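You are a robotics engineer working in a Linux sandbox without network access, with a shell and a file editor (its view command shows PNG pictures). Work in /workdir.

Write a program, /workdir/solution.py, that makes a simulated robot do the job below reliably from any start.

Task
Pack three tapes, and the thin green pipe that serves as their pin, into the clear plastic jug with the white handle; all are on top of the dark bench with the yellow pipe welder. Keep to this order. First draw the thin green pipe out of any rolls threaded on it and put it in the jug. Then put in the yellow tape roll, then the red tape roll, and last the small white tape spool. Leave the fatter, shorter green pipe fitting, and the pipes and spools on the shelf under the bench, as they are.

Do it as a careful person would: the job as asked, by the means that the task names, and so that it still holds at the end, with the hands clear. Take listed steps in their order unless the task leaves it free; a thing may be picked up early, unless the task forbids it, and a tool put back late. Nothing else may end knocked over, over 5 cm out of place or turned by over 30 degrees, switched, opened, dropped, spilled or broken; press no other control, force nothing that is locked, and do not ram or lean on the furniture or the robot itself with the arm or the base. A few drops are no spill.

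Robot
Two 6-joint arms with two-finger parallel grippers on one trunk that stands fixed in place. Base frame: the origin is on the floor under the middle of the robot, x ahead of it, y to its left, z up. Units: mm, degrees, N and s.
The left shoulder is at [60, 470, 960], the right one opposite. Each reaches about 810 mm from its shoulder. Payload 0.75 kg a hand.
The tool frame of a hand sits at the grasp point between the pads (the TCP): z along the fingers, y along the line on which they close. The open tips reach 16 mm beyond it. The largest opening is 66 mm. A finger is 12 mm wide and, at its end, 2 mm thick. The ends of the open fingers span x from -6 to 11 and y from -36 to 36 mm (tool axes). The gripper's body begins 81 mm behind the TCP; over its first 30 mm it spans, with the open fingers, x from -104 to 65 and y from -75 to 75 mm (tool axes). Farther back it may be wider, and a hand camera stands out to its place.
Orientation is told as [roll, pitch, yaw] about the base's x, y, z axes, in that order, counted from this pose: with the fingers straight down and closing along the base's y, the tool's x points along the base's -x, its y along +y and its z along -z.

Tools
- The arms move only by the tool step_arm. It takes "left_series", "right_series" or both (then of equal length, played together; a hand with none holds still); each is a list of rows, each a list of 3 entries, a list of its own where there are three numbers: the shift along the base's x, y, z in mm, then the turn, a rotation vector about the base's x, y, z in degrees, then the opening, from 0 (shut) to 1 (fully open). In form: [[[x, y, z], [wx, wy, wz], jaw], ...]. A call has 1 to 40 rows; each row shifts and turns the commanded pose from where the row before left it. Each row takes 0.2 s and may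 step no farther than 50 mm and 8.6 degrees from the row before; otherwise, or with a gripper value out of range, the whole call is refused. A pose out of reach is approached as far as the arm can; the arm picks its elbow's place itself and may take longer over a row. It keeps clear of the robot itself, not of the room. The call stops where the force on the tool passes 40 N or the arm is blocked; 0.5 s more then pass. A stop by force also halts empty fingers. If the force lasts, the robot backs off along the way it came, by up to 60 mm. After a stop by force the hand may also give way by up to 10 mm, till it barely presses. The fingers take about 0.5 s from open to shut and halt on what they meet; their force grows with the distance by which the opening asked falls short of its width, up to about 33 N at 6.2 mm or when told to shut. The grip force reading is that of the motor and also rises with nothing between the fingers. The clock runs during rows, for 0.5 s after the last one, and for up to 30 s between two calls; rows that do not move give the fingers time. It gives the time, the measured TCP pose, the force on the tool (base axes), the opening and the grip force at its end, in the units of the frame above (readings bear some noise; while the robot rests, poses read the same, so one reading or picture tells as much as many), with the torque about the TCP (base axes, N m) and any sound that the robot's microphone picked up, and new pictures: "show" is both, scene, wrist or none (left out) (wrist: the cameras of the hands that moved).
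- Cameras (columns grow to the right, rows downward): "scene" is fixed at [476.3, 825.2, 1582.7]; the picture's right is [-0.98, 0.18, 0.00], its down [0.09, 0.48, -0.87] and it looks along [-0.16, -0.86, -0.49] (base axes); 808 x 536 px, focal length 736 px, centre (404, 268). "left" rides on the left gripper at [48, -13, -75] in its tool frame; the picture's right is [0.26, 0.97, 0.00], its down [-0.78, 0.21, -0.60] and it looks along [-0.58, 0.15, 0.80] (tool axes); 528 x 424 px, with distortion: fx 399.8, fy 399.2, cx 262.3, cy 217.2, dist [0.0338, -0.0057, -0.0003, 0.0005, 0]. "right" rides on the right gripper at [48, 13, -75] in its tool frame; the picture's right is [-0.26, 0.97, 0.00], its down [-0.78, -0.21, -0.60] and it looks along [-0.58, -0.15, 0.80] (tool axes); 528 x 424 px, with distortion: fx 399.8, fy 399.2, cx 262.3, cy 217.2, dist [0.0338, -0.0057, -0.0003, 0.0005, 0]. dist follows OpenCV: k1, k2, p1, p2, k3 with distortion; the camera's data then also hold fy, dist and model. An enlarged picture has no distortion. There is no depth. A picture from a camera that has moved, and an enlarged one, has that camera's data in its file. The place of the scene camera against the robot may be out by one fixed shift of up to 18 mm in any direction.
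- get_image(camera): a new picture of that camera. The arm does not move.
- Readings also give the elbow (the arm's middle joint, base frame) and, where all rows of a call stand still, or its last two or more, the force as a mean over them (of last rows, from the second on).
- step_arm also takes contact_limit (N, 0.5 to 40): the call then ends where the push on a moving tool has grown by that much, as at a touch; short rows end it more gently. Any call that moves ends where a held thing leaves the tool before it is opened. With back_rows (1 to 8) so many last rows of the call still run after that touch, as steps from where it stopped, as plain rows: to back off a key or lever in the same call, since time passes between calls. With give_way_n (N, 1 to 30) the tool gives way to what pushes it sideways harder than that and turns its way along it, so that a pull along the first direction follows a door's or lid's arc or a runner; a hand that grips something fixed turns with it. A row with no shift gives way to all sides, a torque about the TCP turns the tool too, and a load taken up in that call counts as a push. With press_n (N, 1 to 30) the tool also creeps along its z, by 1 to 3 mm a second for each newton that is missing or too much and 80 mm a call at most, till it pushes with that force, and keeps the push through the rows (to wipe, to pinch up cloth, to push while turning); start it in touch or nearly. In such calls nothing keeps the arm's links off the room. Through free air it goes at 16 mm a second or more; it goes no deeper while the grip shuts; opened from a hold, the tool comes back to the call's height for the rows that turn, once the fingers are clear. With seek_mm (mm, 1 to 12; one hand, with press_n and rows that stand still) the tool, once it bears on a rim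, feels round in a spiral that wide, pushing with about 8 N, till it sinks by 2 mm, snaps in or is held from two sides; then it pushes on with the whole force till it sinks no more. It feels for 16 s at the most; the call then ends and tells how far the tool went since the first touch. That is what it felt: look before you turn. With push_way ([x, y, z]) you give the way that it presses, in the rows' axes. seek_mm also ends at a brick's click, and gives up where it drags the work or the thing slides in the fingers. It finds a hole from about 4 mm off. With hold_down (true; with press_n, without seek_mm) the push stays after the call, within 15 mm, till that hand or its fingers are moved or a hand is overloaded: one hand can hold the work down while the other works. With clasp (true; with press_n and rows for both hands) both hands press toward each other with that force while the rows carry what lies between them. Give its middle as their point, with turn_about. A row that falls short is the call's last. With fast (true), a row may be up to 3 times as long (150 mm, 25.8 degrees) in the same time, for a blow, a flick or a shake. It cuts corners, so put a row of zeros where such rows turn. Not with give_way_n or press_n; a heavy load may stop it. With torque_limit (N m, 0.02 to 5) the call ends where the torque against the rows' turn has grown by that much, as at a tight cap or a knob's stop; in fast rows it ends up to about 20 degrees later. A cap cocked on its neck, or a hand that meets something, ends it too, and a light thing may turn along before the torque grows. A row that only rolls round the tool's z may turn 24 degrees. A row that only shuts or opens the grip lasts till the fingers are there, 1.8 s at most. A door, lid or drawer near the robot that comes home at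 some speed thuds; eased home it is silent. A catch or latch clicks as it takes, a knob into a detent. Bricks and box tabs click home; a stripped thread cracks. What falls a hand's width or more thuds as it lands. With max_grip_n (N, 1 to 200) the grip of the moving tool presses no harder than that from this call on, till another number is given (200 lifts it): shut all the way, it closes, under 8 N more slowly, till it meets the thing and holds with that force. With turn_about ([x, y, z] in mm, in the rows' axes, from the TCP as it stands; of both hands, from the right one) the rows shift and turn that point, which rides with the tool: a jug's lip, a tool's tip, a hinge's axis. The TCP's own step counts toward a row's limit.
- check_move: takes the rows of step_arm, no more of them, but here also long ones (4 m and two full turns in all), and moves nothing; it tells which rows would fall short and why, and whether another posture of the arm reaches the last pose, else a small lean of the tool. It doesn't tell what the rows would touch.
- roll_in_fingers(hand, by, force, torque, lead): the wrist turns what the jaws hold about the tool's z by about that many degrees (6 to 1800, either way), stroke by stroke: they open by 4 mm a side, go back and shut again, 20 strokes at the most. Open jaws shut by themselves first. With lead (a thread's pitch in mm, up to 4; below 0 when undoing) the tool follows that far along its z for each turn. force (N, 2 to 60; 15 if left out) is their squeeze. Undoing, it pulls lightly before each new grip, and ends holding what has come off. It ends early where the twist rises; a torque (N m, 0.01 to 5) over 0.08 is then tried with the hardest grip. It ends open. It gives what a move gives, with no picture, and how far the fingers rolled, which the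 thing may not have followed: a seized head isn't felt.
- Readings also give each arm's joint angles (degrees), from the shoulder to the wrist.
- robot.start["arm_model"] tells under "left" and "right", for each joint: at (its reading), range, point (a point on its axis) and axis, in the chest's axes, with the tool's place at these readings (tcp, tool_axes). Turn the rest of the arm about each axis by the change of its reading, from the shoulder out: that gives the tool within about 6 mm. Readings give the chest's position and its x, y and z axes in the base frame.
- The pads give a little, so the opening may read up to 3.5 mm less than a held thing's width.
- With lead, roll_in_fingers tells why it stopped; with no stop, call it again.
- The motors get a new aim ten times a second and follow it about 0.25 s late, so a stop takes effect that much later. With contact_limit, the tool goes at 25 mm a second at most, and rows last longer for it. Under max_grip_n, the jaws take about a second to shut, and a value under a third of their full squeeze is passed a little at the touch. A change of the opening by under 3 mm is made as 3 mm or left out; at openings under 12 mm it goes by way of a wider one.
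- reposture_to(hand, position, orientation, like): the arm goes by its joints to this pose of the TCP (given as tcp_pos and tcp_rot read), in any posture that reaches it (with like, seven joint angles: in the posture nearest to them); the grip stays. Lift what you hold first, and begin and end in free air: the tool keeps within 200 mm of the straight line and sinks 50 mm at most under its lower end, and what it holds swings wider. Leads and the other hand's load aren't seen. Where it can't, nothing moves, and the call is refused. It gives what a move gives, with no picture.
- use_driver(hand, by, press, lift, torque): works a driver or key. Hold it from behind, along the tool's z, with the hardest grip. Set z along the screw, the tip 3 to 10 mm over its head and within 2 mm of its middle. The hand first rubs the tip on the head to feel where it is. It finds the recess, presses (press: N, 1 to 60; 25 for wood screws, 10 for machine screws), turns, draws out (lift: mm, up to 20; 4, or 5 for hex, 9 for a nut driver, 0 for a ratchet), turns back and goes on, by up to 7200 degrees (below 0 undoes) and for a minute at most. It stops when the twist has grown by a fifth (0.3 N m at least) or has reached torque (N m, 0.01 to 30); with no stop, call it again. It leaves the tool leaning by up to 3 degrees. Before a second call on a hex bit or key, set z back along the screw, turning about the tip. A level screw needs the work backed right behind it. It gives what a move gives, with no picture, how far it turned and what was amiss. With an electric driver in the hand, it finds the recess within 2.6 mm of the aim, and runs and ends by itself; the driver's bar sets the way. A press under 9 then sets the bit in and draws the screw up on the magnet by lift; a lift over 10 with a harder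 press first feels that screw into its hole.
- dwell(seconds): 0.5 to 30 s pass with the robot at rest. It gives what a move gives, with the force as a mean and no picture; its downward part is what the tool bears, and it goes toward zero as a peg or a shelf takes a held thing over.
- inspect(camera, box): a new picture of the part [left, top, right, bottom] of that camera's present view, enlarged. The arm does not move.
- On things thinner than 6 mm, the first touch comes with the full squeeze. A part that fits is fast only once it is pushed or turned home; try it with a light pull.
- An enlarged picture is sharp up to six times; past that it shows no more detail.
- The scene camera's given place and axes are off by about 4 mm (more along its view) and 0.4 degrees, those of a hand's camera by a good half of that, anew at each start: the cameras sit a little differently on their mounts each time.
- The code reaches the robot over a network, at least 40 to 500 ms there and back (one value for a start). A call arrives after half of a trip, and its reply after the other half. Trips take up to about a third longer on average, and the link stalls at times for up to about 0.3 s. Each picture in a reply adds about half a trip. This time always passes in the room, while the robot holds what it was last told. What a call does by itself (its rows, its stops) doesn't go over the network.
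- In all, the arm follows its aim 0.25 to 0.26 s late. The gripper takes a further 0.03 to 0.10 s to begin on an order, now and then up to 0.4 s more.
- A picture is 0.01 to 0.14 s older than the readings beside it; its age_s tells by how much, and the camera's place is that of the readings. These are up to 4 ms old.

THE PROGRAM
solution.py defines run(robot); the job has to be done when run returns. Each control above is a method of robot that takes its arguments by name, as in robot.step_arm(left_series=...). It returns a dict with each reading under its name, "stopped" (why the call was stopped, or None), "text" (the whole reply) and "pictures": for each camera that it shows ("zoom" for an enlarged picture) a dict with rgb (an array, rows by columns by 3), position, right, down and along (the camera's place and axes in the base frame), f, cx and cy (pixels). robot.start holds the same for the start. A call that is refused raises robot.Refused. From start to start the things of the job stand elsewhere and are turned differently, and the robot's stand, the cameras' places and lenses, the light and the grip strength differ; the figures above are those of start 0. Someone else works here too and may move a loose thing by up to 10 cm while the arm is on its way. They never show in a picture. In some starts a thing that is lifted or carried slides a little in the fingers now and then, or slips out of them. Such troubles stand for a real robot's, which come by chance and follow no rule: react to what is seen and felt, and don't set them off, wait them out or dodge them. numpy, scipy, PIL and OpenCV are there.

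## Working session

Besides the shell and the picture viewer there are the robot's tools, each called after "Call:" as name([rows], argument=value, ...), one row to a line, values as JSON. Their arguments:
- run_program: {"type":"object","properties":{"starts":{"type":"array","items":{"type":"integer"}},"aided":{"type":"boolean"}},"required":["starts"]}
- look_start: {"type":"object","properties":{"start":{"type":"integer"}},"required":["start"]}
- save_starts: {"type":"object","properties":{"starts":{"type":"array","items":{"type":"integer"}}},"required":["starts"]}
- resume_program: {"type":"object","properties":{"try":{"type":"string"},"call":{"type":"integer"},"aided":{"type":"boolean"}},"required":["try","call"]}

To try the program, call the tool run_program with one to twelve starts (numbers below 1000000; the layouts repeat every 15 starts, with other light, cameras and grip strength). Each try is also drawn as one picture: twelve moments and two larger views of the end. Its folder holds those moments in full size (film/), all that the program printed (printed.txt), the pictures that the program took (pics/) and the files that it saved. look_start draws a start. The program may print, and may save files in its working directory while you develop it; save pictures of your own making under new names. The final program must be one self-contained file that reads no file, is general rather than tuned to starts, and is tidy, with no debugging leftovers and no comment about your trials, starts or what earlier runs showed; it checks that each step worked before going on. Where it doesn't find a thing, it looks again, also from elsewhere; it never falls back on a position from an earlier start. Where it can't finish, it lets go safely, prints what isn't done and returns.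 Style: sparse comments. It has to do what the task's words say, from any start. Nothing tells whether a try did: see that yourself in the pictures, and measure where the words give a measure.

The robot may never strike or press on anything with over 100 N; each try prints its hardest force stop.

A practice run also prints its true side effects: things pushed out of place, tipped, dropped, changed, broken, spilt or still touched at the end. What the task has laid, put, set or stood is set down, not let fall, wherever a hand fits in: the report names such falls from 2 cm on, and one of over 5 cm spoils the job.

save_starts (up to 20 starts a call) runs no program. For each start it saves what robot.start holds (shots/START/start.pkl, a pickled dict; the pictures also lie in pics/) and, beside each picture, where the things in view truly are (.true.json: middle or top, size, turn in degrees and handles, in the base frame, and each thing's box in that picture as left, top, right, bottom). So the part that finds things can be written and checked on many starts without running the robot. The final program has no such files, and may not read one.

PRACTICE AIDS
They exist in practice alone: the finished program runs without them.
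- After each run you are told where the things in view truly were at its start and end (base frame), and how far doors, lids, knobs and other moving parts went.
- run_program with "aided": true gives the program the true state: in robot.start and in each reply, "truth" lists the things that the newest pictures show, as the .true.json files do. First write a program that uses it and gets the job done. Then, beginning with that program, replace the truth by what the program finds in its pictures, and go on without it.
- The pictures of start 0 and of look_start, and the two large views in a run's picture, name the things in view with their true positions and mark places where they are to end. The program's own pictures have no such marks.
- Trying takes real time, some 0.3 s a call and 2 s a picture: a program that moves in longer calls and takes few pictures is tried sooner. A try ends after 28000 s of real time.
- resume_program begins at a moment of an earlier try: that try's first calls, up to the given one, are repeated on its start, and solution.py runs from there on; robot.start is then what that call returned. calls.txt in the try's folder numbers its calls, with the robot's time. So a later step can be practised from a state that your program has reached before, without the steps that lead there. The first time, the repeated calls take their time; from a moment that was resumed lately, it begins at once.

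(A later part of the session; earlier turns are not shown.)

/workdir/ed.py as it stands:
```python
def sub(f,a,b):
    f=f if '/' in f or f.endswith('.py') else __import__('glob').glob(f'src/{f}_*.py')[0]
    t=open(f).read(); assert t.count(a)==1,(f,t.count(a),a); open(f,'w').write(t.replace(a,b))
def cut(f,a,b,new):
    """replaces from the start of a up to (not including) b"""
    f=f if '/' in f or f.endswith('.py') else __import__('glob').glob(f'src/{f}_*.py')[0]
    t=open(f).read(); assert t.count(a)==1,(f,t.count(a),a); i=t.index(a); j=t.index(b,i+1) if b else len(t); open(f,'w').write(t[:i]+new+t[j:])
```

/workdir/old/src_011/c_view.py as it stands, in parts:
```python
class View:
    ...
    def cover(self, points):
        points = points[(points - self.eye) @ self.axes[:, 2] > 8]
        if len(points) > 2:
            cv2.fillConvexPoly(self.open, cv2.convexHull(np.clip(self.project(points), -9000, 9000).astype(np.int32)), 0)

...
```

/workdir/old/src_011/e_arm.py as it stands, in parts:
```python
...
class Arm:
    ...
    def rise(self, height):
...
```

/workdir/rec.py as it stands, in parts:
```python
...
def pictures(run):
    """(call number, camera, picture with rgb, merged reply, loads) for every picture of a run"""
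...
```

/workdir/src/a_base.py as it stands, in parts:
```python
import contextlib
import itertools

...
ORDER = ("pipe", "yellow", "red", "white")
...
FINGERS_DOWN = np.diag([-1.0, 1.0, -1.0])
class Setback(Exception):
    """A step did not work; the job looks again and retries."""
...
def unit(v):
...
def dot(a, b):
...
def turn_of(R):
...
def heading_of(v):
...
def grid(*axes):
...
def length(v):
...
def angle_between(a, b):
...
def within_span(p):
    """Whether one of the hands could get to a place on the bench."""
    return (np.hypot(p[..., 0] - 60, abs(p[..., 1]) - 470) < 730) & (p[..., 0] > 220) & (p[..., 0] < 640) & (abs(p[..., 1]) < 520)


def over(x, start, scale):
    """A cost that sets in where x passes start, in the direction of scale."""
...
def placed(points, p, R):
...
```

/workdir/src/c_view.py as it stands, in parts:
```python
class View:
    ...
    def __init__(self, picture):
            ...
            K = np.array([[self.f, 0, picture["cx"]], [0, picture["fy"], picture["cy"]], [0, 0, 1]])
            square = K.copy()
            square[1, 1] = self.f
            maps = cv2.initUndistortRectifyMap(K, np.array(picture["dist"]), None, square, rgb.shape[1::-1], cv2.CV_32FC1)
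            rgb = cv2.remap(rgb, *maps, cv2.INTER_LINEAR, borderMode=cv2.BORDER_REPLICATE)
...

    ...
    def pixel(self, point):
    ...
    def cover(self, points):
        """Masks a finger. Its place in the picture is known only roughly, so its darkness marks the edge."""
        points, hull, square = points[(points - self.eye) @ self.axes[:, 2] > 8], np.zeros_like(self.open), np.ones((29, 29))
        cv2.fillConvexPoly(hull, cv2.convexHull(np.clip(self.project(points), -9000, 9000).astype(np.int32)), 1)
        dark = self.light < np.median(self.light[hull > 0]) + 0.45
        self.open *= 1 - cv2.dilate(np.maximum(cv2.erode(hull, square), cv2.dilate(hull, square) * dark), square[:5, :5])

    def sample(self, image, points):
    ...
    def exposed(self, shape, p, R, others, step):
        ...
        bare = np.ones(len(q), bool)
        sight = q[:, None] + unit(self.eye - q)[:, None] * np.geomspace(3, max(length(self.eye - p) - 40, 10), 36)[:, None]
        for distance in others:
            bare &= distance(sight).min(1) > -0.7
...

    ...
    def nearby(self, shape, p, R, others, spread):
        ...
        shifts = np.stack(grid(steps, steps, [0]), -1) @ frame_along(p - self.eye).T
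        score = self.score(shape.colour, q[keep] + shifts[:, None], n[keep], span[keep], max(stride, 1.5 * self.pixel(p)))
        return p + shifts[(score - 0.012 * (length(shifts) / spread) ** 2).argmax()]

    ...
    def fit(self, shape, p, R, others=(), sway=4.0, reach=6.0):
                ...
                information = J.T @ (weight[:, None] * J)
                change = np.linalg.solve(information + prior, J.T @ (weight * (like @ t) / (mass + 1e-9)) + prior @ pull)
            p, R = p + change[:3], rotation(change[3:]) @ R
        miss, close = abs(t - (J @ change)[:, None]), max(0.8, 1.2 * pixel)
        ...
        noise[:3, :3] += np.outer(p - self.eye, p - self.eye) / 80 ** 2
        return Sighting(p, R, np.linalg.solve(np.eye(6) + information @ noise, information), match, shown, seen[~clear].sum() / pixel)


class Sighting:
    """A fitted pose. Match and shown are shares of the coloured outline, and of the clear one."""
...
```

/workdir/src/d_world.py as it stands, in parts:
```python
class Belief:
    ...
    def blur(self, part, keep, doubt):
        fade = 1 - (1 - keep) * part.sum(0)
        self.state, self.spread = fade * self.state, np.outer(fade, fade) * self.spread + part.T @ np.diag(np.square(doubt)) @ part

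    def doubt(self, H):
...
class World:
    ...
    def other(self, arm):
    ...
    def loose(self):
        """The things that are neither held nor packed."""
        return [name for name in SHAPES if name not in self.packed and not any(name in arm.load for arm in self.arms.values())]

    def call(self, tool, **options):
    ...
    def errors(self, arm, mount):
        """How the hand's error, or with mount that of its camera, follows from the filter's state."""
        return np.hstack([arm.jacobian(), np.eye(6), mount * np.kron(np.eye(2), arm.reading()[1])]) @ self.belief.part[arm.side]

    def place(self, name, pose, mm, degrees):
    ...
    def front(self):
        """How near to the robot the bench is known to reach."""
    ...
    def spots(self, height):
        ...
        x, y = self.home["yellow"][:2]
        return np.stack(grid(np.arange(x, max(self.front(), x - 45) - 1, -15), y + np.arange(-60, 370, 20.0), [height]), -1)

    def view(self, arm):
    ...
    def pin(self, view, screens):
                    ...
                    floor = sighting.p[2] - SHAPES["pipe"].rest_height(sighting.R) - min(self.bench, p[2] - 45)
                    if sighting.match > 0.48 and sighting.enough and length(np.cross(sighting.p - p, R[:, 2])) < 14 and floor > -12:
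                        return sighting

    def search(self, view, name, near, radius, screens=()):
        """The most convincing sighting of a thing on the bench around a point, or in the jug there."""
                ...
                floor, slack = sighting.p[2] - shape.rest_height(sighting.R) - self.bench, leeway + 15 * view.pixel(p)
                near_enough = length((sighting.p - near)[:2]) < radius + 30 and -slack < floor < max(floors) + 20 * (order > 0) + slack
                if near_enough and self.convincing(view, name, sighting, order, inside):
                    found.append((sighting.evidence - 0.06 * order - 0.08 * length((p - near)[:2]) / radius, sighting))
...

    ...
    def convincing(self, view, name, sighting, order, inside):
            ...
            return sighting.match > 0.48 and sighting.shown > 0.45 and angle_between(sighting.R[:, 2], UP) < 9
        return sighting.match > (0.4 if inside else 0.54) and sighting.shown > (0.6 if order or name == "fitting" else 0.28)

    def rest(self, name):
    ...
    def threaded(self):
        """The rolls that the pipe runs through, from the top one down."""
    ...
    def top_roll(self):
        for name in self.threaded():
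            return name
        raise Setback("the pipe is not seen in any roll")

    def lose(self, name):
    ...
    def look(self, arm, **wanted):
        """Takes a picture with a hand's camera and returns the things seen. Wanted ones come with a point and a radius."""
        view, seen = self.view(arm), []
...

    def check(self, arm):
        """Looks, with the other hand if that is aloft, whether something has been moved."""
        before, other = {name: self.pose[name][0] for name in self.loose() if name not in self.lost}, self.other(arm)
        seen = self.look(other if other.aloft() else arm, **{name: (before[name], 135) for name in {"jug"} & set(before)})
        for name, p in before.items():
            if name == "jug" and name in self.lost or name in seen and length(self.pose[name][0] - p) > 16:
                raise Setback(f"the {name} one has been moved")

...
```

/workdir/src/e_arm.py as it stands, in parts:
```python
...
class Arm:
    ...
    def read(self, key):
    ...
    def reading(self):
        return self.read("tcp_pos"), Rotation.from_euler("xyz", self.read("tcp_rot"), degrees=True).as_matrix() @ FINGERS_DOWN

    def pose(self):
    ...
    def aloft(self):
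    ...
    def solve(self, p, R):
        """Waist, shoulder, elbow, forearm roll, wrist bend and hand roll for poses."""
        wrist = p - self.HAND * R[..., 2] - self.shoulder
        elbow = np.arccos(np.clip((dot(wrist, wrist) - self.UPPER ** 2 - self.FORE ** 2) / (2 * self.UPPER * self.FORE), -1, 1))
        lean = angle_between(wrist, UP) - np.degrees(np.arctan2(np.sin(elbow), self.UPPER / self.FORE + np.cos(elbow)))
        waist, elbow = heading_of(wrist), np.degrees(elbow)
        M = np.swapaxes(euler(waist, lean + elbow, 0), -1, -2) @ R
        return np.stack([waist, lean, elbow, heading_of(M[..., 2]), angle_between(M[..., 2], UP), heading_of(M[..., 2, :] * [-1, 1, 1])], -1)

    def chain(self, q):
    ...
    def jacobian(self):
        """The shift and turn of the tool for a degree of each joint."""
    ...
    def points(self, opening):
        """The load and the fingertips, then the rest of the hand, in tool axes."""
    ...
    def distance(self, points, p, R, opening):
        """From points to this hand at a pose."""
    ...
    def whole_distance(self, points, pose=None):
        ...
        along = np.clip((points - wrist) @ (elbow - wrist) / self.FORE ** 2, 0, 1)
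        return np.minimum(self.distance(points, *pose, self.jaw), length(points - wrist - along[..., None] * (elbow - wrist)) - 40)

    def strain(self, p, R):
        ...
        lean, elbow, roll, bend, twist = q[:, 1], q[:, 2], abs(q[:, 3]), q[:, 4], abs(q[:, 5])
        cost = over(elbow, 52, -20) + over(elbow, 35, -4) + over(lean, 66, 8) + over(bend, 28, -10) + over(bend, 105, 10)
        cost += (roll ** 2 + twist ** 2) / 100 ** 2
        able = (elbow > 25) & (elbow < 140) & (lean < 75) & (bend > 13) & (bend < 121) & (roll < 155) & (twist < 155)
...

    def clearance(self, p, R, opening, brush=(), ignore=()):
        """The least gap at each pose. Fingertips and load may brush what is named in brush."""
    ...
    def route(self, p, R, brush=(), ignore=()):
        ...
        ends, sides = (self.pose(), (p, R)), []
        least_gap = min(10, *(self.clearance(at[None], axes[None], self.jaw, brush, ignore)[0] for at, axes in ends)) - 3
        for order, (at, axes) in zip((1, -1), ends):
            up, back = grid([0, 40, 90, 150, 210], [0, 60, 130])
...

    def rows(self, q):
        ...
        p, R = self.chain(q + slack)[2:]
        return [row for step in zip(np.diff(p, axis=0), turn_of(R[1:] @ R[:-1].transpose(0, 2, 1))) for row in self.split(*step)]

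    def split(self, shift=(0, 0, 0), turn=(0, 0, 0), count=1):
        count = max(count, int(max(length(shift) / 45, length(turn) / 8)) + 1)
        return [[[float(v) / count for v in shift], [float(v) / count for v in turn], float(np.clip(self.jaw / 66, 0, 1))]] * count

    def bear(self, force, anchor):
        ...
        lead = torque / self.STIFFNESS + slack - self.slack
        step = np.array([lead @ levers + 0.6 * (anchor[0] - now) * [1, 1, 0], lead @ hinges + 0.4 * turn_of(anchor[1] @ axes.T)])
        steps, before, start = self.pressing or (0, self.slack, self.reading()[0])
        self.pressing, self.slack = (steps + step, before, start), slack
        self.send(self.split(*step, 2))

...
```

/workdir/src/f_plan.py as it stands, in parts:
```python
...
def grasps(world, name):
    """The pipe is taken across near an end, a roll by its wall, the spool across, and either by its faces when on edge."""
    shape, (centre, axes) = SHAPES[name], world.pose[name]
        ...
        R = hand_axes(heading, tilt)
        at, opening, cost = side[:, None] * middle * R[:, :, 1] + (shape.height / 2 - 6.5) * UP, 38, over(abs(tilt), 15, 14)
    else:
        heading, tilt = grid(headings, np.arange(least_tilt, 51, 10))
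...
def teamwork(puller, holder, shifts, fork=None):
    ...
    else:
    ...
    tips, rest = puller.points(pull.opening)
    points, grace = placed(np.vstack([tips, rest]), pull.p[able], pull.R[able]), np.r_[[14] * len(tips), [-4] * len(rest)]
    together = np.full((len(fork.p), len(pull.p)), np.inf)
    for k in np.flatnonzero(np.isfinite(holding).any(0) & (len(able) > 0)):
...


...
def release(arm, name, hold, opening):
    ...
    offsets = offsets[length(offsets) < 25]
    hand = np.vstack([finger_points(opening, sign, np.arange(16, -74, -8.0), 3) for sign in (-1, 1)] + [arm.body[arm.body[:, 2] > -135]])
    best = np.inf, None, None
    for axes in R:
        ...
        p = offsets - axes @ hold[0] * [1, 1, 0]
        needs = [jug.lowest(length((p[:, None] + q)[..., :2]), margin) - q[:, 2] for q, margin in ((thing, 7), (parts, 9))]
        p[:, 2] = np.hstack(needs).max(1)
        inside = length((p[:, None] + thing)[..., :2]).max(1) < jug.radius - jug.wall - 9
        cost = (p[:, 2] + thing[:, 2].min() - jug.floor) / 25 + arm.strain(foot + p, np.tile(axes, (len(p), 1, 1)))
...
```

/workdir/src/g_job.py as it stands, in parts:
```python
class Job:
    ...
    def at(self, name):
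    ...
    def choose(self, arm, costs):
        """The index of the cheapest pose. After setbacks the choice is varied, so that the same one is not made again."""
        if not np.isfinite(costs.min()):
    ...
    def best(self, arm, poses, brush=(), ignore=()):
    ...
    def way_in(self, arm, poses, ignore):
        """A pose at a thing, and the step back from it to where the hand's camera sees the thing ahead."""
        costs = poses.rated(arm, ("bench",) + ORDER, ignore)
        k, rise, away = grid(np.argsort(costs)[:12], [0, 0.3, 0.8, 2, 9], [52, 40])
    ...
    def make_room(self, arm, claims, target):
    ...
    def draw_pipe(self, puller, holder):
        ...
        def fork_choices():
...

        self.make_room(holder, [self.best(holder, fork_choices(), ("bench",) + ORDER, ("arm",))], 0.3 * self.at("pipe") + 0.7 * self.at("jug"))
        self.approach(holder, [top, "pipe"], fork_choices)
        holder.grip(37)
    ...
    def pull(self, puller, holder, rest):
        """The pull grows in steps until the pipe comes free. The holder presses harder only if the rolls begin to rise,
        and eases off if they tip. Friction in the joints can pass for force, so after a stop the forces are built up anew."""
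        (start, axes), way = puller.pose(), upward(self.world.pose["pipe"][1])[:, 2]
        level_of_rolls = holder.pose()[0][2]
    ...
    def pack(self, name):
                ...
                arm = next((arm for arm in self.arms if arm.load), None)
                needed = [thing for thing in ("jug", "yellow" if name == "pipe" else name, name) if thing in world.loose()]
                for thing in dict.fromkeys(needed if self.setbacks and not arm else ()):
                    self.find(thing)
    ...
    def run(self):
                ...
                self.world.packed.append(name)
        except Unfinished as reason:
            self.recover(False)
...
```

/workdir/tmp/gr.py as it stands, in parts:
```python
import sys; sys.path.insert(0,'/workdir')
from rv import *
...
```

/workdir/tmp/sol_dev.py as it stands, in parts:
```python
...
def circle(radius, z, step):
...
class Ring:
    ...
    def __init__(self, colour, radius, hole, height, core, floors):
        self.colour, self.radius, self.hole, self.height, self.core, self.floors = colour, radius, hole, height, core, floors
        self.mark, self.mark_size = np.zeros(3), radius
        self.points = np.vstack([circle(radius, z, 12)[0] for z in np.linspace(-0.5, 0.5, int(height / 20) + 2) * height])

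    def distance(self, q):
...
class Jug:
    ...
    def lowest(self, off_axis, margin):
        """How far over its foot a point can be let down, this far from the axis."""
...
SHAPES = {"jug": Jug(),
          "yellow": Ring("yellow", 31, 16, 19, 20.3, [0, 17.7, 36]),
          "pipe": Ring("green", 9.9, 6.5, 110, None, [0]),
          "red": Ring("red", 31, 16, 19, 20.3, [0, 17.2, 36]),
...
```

```bash
cd /workdir; python3 - <<'E'
import sys,re,glob; sys.path.insert(0,'/workdir')
from ed import *
sub('a','import contextlib\n','''"""Packs the pipe and the three tapes into the jug.

Things are found by fitting their outlines to the hand cameras' pictures. Units are mm, degrees and N, in the base frame.
"""
import contextlib
''')
sub('a','''UP = np''','''TOUCHABLE = ("bench",) + ORDER
OPEN = 66
UP = np''')
sub('a','''    return (np.hypot(p[..., 0] - 60, abs(p[..., 1]) - 470) < 730) & (p[..., 0] > 220) & (p[..., 0] < 640) & (abs(p[..., 1]) < 520)
''','''    x, y = p[..., 0], abs(p[..., 1])
    return (np.hypot(x - 60, y - 470) < 730) & (x > 220) & (x < 640) & (y < 520)
''')
sub('b','''        self.colour, self.radius, self.hole, self.height, self.core, self.floors = colour, radius, hole, height, core, floors
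        self.mark, self.mark_size = np.zeros(3), radius
        self.points = np.vstack([circle(radius, z, 12)[0] for z in np.linspace(-0.5, 0.5, int(height / 20) + 2) * height])
''','''        self.colour, self.radius, self.hole, self.height = colour, radius, hole, height
        self.core, self.floors, self.mark, self.mark_size = core, floors, np.zeros(3), radius
        levels = np.linspace(-0.5, 0.5, int(height / 20) + 2) * height
        self.points = np.vstack([circle(radius, z, 12)[0] for z in levels])
''')
sub('c','''            square = K.copy()
''','''            square, size = K.copy(), rgb.shape[1::-1]
''')
sub('c','None, square, rgb.shape[1::-1], cv2','None, square, size, cv2')
sub('c','''        points, hull, square = points[(points - self.eye) @ self.axes[:, 2] > 8], np.zeros_like(self.open), np.ones((29, 29))
''','''        points = points[(points - self.eye) @ self.axes[:, 2] > 8]
        hull, square = np.zeros_like(self.open), np.ones((29, 29))
''')
sub('c','''        self.open *= 1 - cv2.dilate(np.maximum(cv2.erode(hull, square), cv2.dilate(hull, square) * dark), square[:5, :5])
''','''        finger = np.maximum(cv2.erode(hull, square), cv2.dilate(hull, square) * dark)
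        self.open *= 1 - cv2.dilate(finger, square[:5, :5])
''')
sub('c','''        sight = q[:, None] + unit(self.eye - q)[:, None] * np.geomspace(3, max(length(self.eye - p) - 40, 10), 36)[:, None]
''','''        steps = np.geomspace(3, max(length(self.eye - p) - 40, 10), 36)
        sight = q[:, None] + unit(self.eye - q)[:, None] * steps[:, None]
''')
sub('c','''        score = self.score(shape.colour, q[keep] + shifts[:, None], n[keep], span[keep], max(stride, 1.5 * self.pixel(p)))
''','''        gap = max(stride, 1.5 * self.pixel(p))
        score = self.score(shape.colour, q[keep] + shifts[:, None], n[keep], span[keep], gap)
''')
sub('c','''                change = np.linalg.solve(information + prior, J.T @ (weight * (like @ t) / (mass + 1e-9)) + prior @ pull)
''','''                offsets = like @ t / (mass + 1e-9)
                change = np.linalg.solve(information + prior, J.T @ (weight * offsets) + prior @ pull)
''')
sub('c','''        return Sighting(p, R, np.linalg.solve(np.eye(6) + information @ noise, information), match, shown, seen[~clear].sum() / pixel)
''','''        information = np.linalg.solve(np.eye(6) + information @ noise, information)
        return Sighting(p, R, information, match, shown, seen[~clear].sum() / pixel)
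''')
sub('d','''        self.state, self.spread = fade * self.state, np.outer(fade, fade) * self.spread + part.T @ np.diag(np.square(doubt)) @ part
''','''        self.state = fade * self.state
        self.spread = np.outer(fade, fade) * self.spread + part.T @ np.diag(np.square(doubt)) @ part
''')
sub('d','''        return [name for name in SHAPES if name not in self.packed and not any(name in arm.load for arm in self.arms.values())]
''','''        taken = set(self.packed).union(*(arm.load for arm in self.arms.values()))
        return [name for name in SHAPES if name not in taken]
''')
sub('d','''        return np.hstack([arm.jacobian(), np.eye(6), mount * np.kron(np.eye(2), arm.reading()[1])]) @ self.belief.part[arm.side]
''','''        camera = mount * np.kron(np.eye(2), arm.reading()[1])
        return np.hstack([arm.jacobian(), np.eye(6), camera]) @ self.belief.part[arm.side]
''')
sub('d','''        return np.stack(grid(np.arange(x, max(self.front(), x - 45) - 1, -15), y + np.arange(-60, 370, 20.0), [height]), -1)
''','''        depths = np.arange(x, max(self.front(), x - 45) - 1, -15)
        return np.stack(grid(depths, y + np.arange(-60, 370, 20.0), [height]), -1)
''')
sub('d','''                    if sighting.match > 0.48 and sighting.enough and length(np.cross(sighting.p - p, R[:, 2])) < 14 and floor > -12:
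''','''                    off_axis = length(np.cross(sighting.p - p, R[:, 2]))
                    if sighting.match > 0.48 and sighting.enough and off_axis < 14 and floor > -12:
''')
sub('d','''                near_enough = length((sighting.p - near)[:2]) < radius + 30 and -slack < floor < max(floors) + 20 * (order > 0) + slack
                if near_enough and self.convincing''','''                standing = -slack < floor < max(floors) + 20 * (order > 0) + slack
                close = length((sighting.p - near)[:2]) < radius + 30
                if standing and close and self.convincing''')
sub('d','''        return sighting.match > (0.4 if inside else 0.54) and sighting.shown > (0.6 if order or name == "fitting" else 0.28)
''','''        least_shown = 0.6 if order or name == "fitting" else 0.28
        return sighting.match > (0.4 if inside else 0.54) and sighting.shown > least_shown
''')
sub('d','Takes a picture with a hand\'s camera and returns the things seen. Wanted ones come with a point and a radius.','The things seen in a new picture. Wanted ones come with a point and a radius to search.')
sub('d','''        before, other = {name: self.pose[name][0] for name in self.loose() if name not in self.lost}, self.other(arm)
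        seen = self.look(other if other.aloft() else arm, **{name: (before[name], 135) for name in {"jug"} & set(before)})
''','''        before, other = {name: self.pose[name][0] for name in self.loose() if name not in self.lost}, self.other(arm)
        wanted = {"jug": (before["jug"], 135)} if "jug" in before else {}
        seen = self.look(other if other.aloft() else arm, **wanted)
''')
sub('d','''        for name in self.threaded():
            return name
        raise Setback("the pipe is not seen in any roll")
''','''        rolls = self.threaded()
        if not rolls:
            raise Setback("the pipe is not seen in any roll")
        return rolls[0]
''')
sub('e','''        return self.read("tcp_pos"), Rotation.from_euler("xyz", self.read("tcp_rot"), degrees=True).as_matrix() @ FINGERS_DOWN
''','''        turn = Rotation.from_euler("xyz", self.read("tcp_rot"), degrees=True)
        return self.read("tcp_pos"), turn.as_matrix() @ FINGERS_DOWN
''')
sub('e','''        elbow = np.arccos(np.clip((dot(wrist, wrist) - self.UPPER ** 2 - self.FORE ** 2) / (2 * self.UPPER * self.FORE), -1, 1))
''','''        cosine = (dot(wrist, wrist) - self.UPPER ** 2 - self.FORE ** 2) / (2 * self.UPPER * self.FORE)
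        elbow = np.arccos(np.clip(cosine, -1, 1))
''')
sub('e','''        return np.stack([waist, lean, elbow, heading_of(M[..., 2]), angle_between(M[..., 2], UP), heading_of(M[..., 2, :] * [-1, 1, 1])], -1)
''','''        hand = heading_of(M[..., 2]), angle_between(M[..., 2], UP), heading_of(M[..., 2, :] * [-1, 1, 1])
        return np.stack([waist, lean, elbow, *hand], -1)
''')
sub('e','''        return np.minimum(self.distance(points, *pose, self.jaw), length(points - wrist - along[..., None] * (elbow - wrist)) - 40)
''','''        forearm = length(points - wrist - along[..., None] * (elbow - wrist)) - 40
        return np.minimum(self.distance(points, *pose, self.jaw), forearm)
''')
sub('e','''over(lean, 66, 8) + over(bend, 28, -10) + over(bend, 105, 10)
        cost += (roll''','''over(lean, 66, 8)
        cost += over(bend, 28, -10) + over(bend, 105, 10) + (roll''')
sub('e','''        least_gap = min(10, *(self.clearance(at[None], axes[None], self.jaw, brush, ignore)[0] for at, axes in ends)) - 3
''','''        gaps = [self.clearance(at[None], axes[None], self.jaw, brush, ignore)[0] for at, axes in ends]
        least_gap = min(10, *gaps) - 3
''')
sub('e','''        return [row for step in zip(np.diff(p, axis=0), turn_of(R[1:] @ R[:-1].transpose(0, 2, 1))) for row in self.split(*step)]
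''','''        steps = zip(np.diff(p, axis=0), turn_of(R[1:] @ R[:-1].transpose(0, 2, 1)))
        return [row for step in steps for row in self.split(*step)]
''')
sub('e','''        return [[[float(v) / count for v in shift], [float(v) / count for v in turn], float(np.clip(self.jaw / 66, 0, 1))]] * count
''','''        jaw = float(np.clip(self.jaw / OPEN, 0, 1))
        return [[[float(v) / count for v in shift], [float(v) / count for v in turn], jaw]] * count
''')
sub('e','''        step = np.array([lead @ levers + 0.6 * (anchor[0] - now) * [1, 1, 0], lead @ hinges + 0.4 * turn_of(anchor[1] @ axes.T)])
''','''        step = np.array([lead @ levers + 0.6 * (anchor[0] - now) * [1, 1, 0],
                         lead @ hinges + 0.4 * turn_of(anchor[1] @ axes.T)])
''')
sub('f','The pipe is taken across near an end, a roll by its wall, the spool across, and either by its faces when on edge.','The pipe is taken near an end, a roll by its wall, the spool across, and a tape on edge by its faces.')
sub('f','''        at, opening, cost = side[:, None] * middle * R[:, :, 1] + (shape.height / 2 - 6.5) * UP, 38, over(abs(tilt), 15, 14)
''','''        at = side[:, None] * middle * R[:, :, 1] + (shape.height / 2 - 6.5) * UP
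        opening, cost = 38, over(abs(tilt), 15, 14)
''')
sub('f','''    points, grace = placed(np.vstack([tips, rest]), pull.p[able], pull.R[able]), np.r_[[14] * len(tips), [-4] * len(rest)]
''','''    points = placed(np.vstack([tips, rest]), pull.p[able], pull.R[able])
    grace = np.repeat([14, -4], [len(tips), len(rest)])
''')
sub('f','''    hand = np.vstack([finger_points(opening, sign, np.arange(16, -74, -8.0), 3) for sign in (-1, 1)] + [arm.body[arm.body[:, 2] > -135]])
''','''    fingers = [finger_points(opening, sign, np.arange(16, -74, -8.0), 3) for sign in (-1, 1)]
    hand = np.vstack(fingers + [arm.body[arm.body[:, 2] > -135]])
''')
sub('f','''        needs = [jug.lowest(length((p[:, None] + q)[..., :2]), margin) - q[:, 2] for q, margin in ((thing, 7), (parts, 9))]
''','''        needs = [jug.lowest(length((p[:, None] + q)[..., :2]), margin) - q[:, 2]
                 for q, margin in ((thing, 7), (parts, 9))]
''')
sub('g','The index of the cheapest pose. After setbacks the choice is varied, so that the same one is not made again.','The index of the cheapest pose; after setbacks the choice is varied.')
sub('g','''        self.make_room(holder, [self.best(holder, fork_choices(), ("bench",) + ORDER, ("arm",))], 0.3 * self.at("pipe") + 0.7 * self.at("jug"))
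''','''        fork = self.best(holder, fork_choices(), TOUCHABLE, ("arm",))
        self.make_room(holder, [fork], 0.3 * self.at("pipe") + 0.7 * self.at("jug"))
''')
cut('g','''        """The pull grows in steps''','''        (start, axes), way''','''        """The pull grows in steps until the pipe comes free; the holder presses harder only if the rolls rise.
        Friction in the joints can pass for force, so after a stop the forces are built up anew."""
''')
sub('g','''                needed = [thing for thing in ("jug", "yellow" if name == "pipe" else name, name) if thing in world.loose()]
''','''                involved = "jug", "yellow" if name == "pipe" else name, name
                needed = [thing for thing in involved if thing in world.loose()]
''')
sub('g','except Unfinished as reason:','except Exception as reason:')
for f in glob.glob('src/[d-g]*.py'):
    t=open(f).read().replace('("bench",) + ORDER','TOUCHABLE'); open(f,'w').write(t)
E
grep -n "\b66\b" src/*.py | cut -c1-170
```

```text
src/a_base.py:14:OPEN = 66
src/b_shapes.py:132:HAND = np.array([[[-22, -75, -96], [22, 75, -73]], [[20, -1, -100], [66, 27, -70]], [[-115, -22, -134], [-20, 22, -92]],
src/e_arm.py:90:        cost = over(elbow, 52, -20) + over(elbow, 35, -4) + over(lean, 66, 8)
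src/f_plan.py:47:        at, opening, cost = np.zeros((len(R), 3)) + UP, 66, over(abs(tilt), 15, 20)
src/f_plan.py:60:    heading, tilt = grid(np.arange(0, 360, 7.5), [58, 66, 74])
src/f_plan.py:63:    return Poses(top - R @ [9, 0, 14.5], R, 46, over(tilt, 66, -14))
src/f_plan.py:143:    return Poses(p, R, 66, cost + over(p[:, 2], arm.world.bench + 280, 20) + over(p[:, 2], arm.world.bench + 200, -25))
src/f_plan.py:151:    gaps = arm.distance(arm.eye + np.arange(50, 131, 10)[:, None, None, None] * rays, np.zeros(3), np.eye(3), 66).min(0)
src/g_job.py:33:        points = placed(np.vstack(arm.points(66)), poses.p, poses.R)
src/g_job.py:39:        if length(p - arm.pose()[0]) > 25 or arm.jaw < 66:
src/g_job.py:40:            arm.travel(p, R, jaw=66)
src/g_job.py:163:        self.let_go(arm, min(arm.read("gripper_width") + 22, 66))
src/g_job.py:272:        world, opening = self.world, min(float(arm.read("gripper_width")) + 10, 66)
src/g_job.py:303:        arm.grip(66)
src/g_job.py:377:                    self.let_go(arm, 66)
```

```bash
cd /workdir && wc -l src/*.py && grep -n '\b66\b' src/*.py && awk 'length>120 {print FILENAME": "FNR}' src/*.py; cat build.sh
```

```text
  113 src/a_base.py
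  139 src/b_shapes.py
  200 src/c_view.py
  359 src/d_world.py
  266 src/e_arm.py
  170 src/f_plan.py
  418 src/g_job.py
 1665 total
src/a_base.py:14:OPEN = 66
src/b_shapes.py:132:HAND = np.array([[[-22, -75, -96], [22, 75, -73]], [[20, -1, -100], [66, 27, -70]], [[-115, -22, -134], [-20, 22, -92]],
src/e_arm.py:90:        cost = over(elbow, 52, -20) + over(elbow, 35, -4) + over(lean, 66, 8)
src/f_plan.py:47:        at, opening, cost = np.zeros((len(R), 3)) + UP, 66, over(abs(tilt), 15, 20)
src/f_plan.py:60:    heading, tilt = grid(np.arange(0, 360, 7.5), [58, 66, 74])
src/f_plan.py:63:    return Poses(top - R @ [9, 0, 14.5], R, 46, over(tilt, 66, -14))
src/f_plan.py:143:    return Poses(p, R, 66, cost + over(p[:, 2], arm.world.bench + 280, 20) + over(p[:, 2], arm.world.bench + 200, -25))
src/f_plan.py:151:    gaps = arm.distance(arm.eye + np.arange(50, 131, 10)[:, None, None, None] * rays, np.zeros(3), np.eye(3), 66).min(0)
src/g_job.py:33:        points = placed(np.vstack(arm.points(66)), poses.p, poses.R)
src/g_job.py:39:        if length(p - arm.pose()[0]) > 25 or arm.jaw < 66:
src/g_job.py:40:            arm.travel(p, R, jaw=66)
src/g_job.py:163:        self.let_go(arm, min(arm.read("gripper_width") + 22, 66))
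src/g_job.py:272:        world, opening = self.world, min(float(arm.read("gripper_width")) + 10, 66)
src/g_job.py:303:        arm.grip(66)
src/g_job.py:377:                    self.let_go(arm, 66)
src/a_base.py: 3
#!/bin/bash
cd /workdir
python3 - "$@" <<'P'
import sys,glob
files=sorted(glob.glob('src/[a-z]_*.py'))
if 'stub' in sys.argv: files=sorted([f for f in files if '/d_' not in f]+['stub/d_world.py'],key=lambda f:f.split('/')[1])
text='\n\n\n'.join(open(f).read().strip('\n') for f in files)+'\n'
if 'final' not in sys.argv: text+=open('z_dev.py').read()
open('solution.py','w').write(text)
compile(text,'solution.py','exec')
P
```

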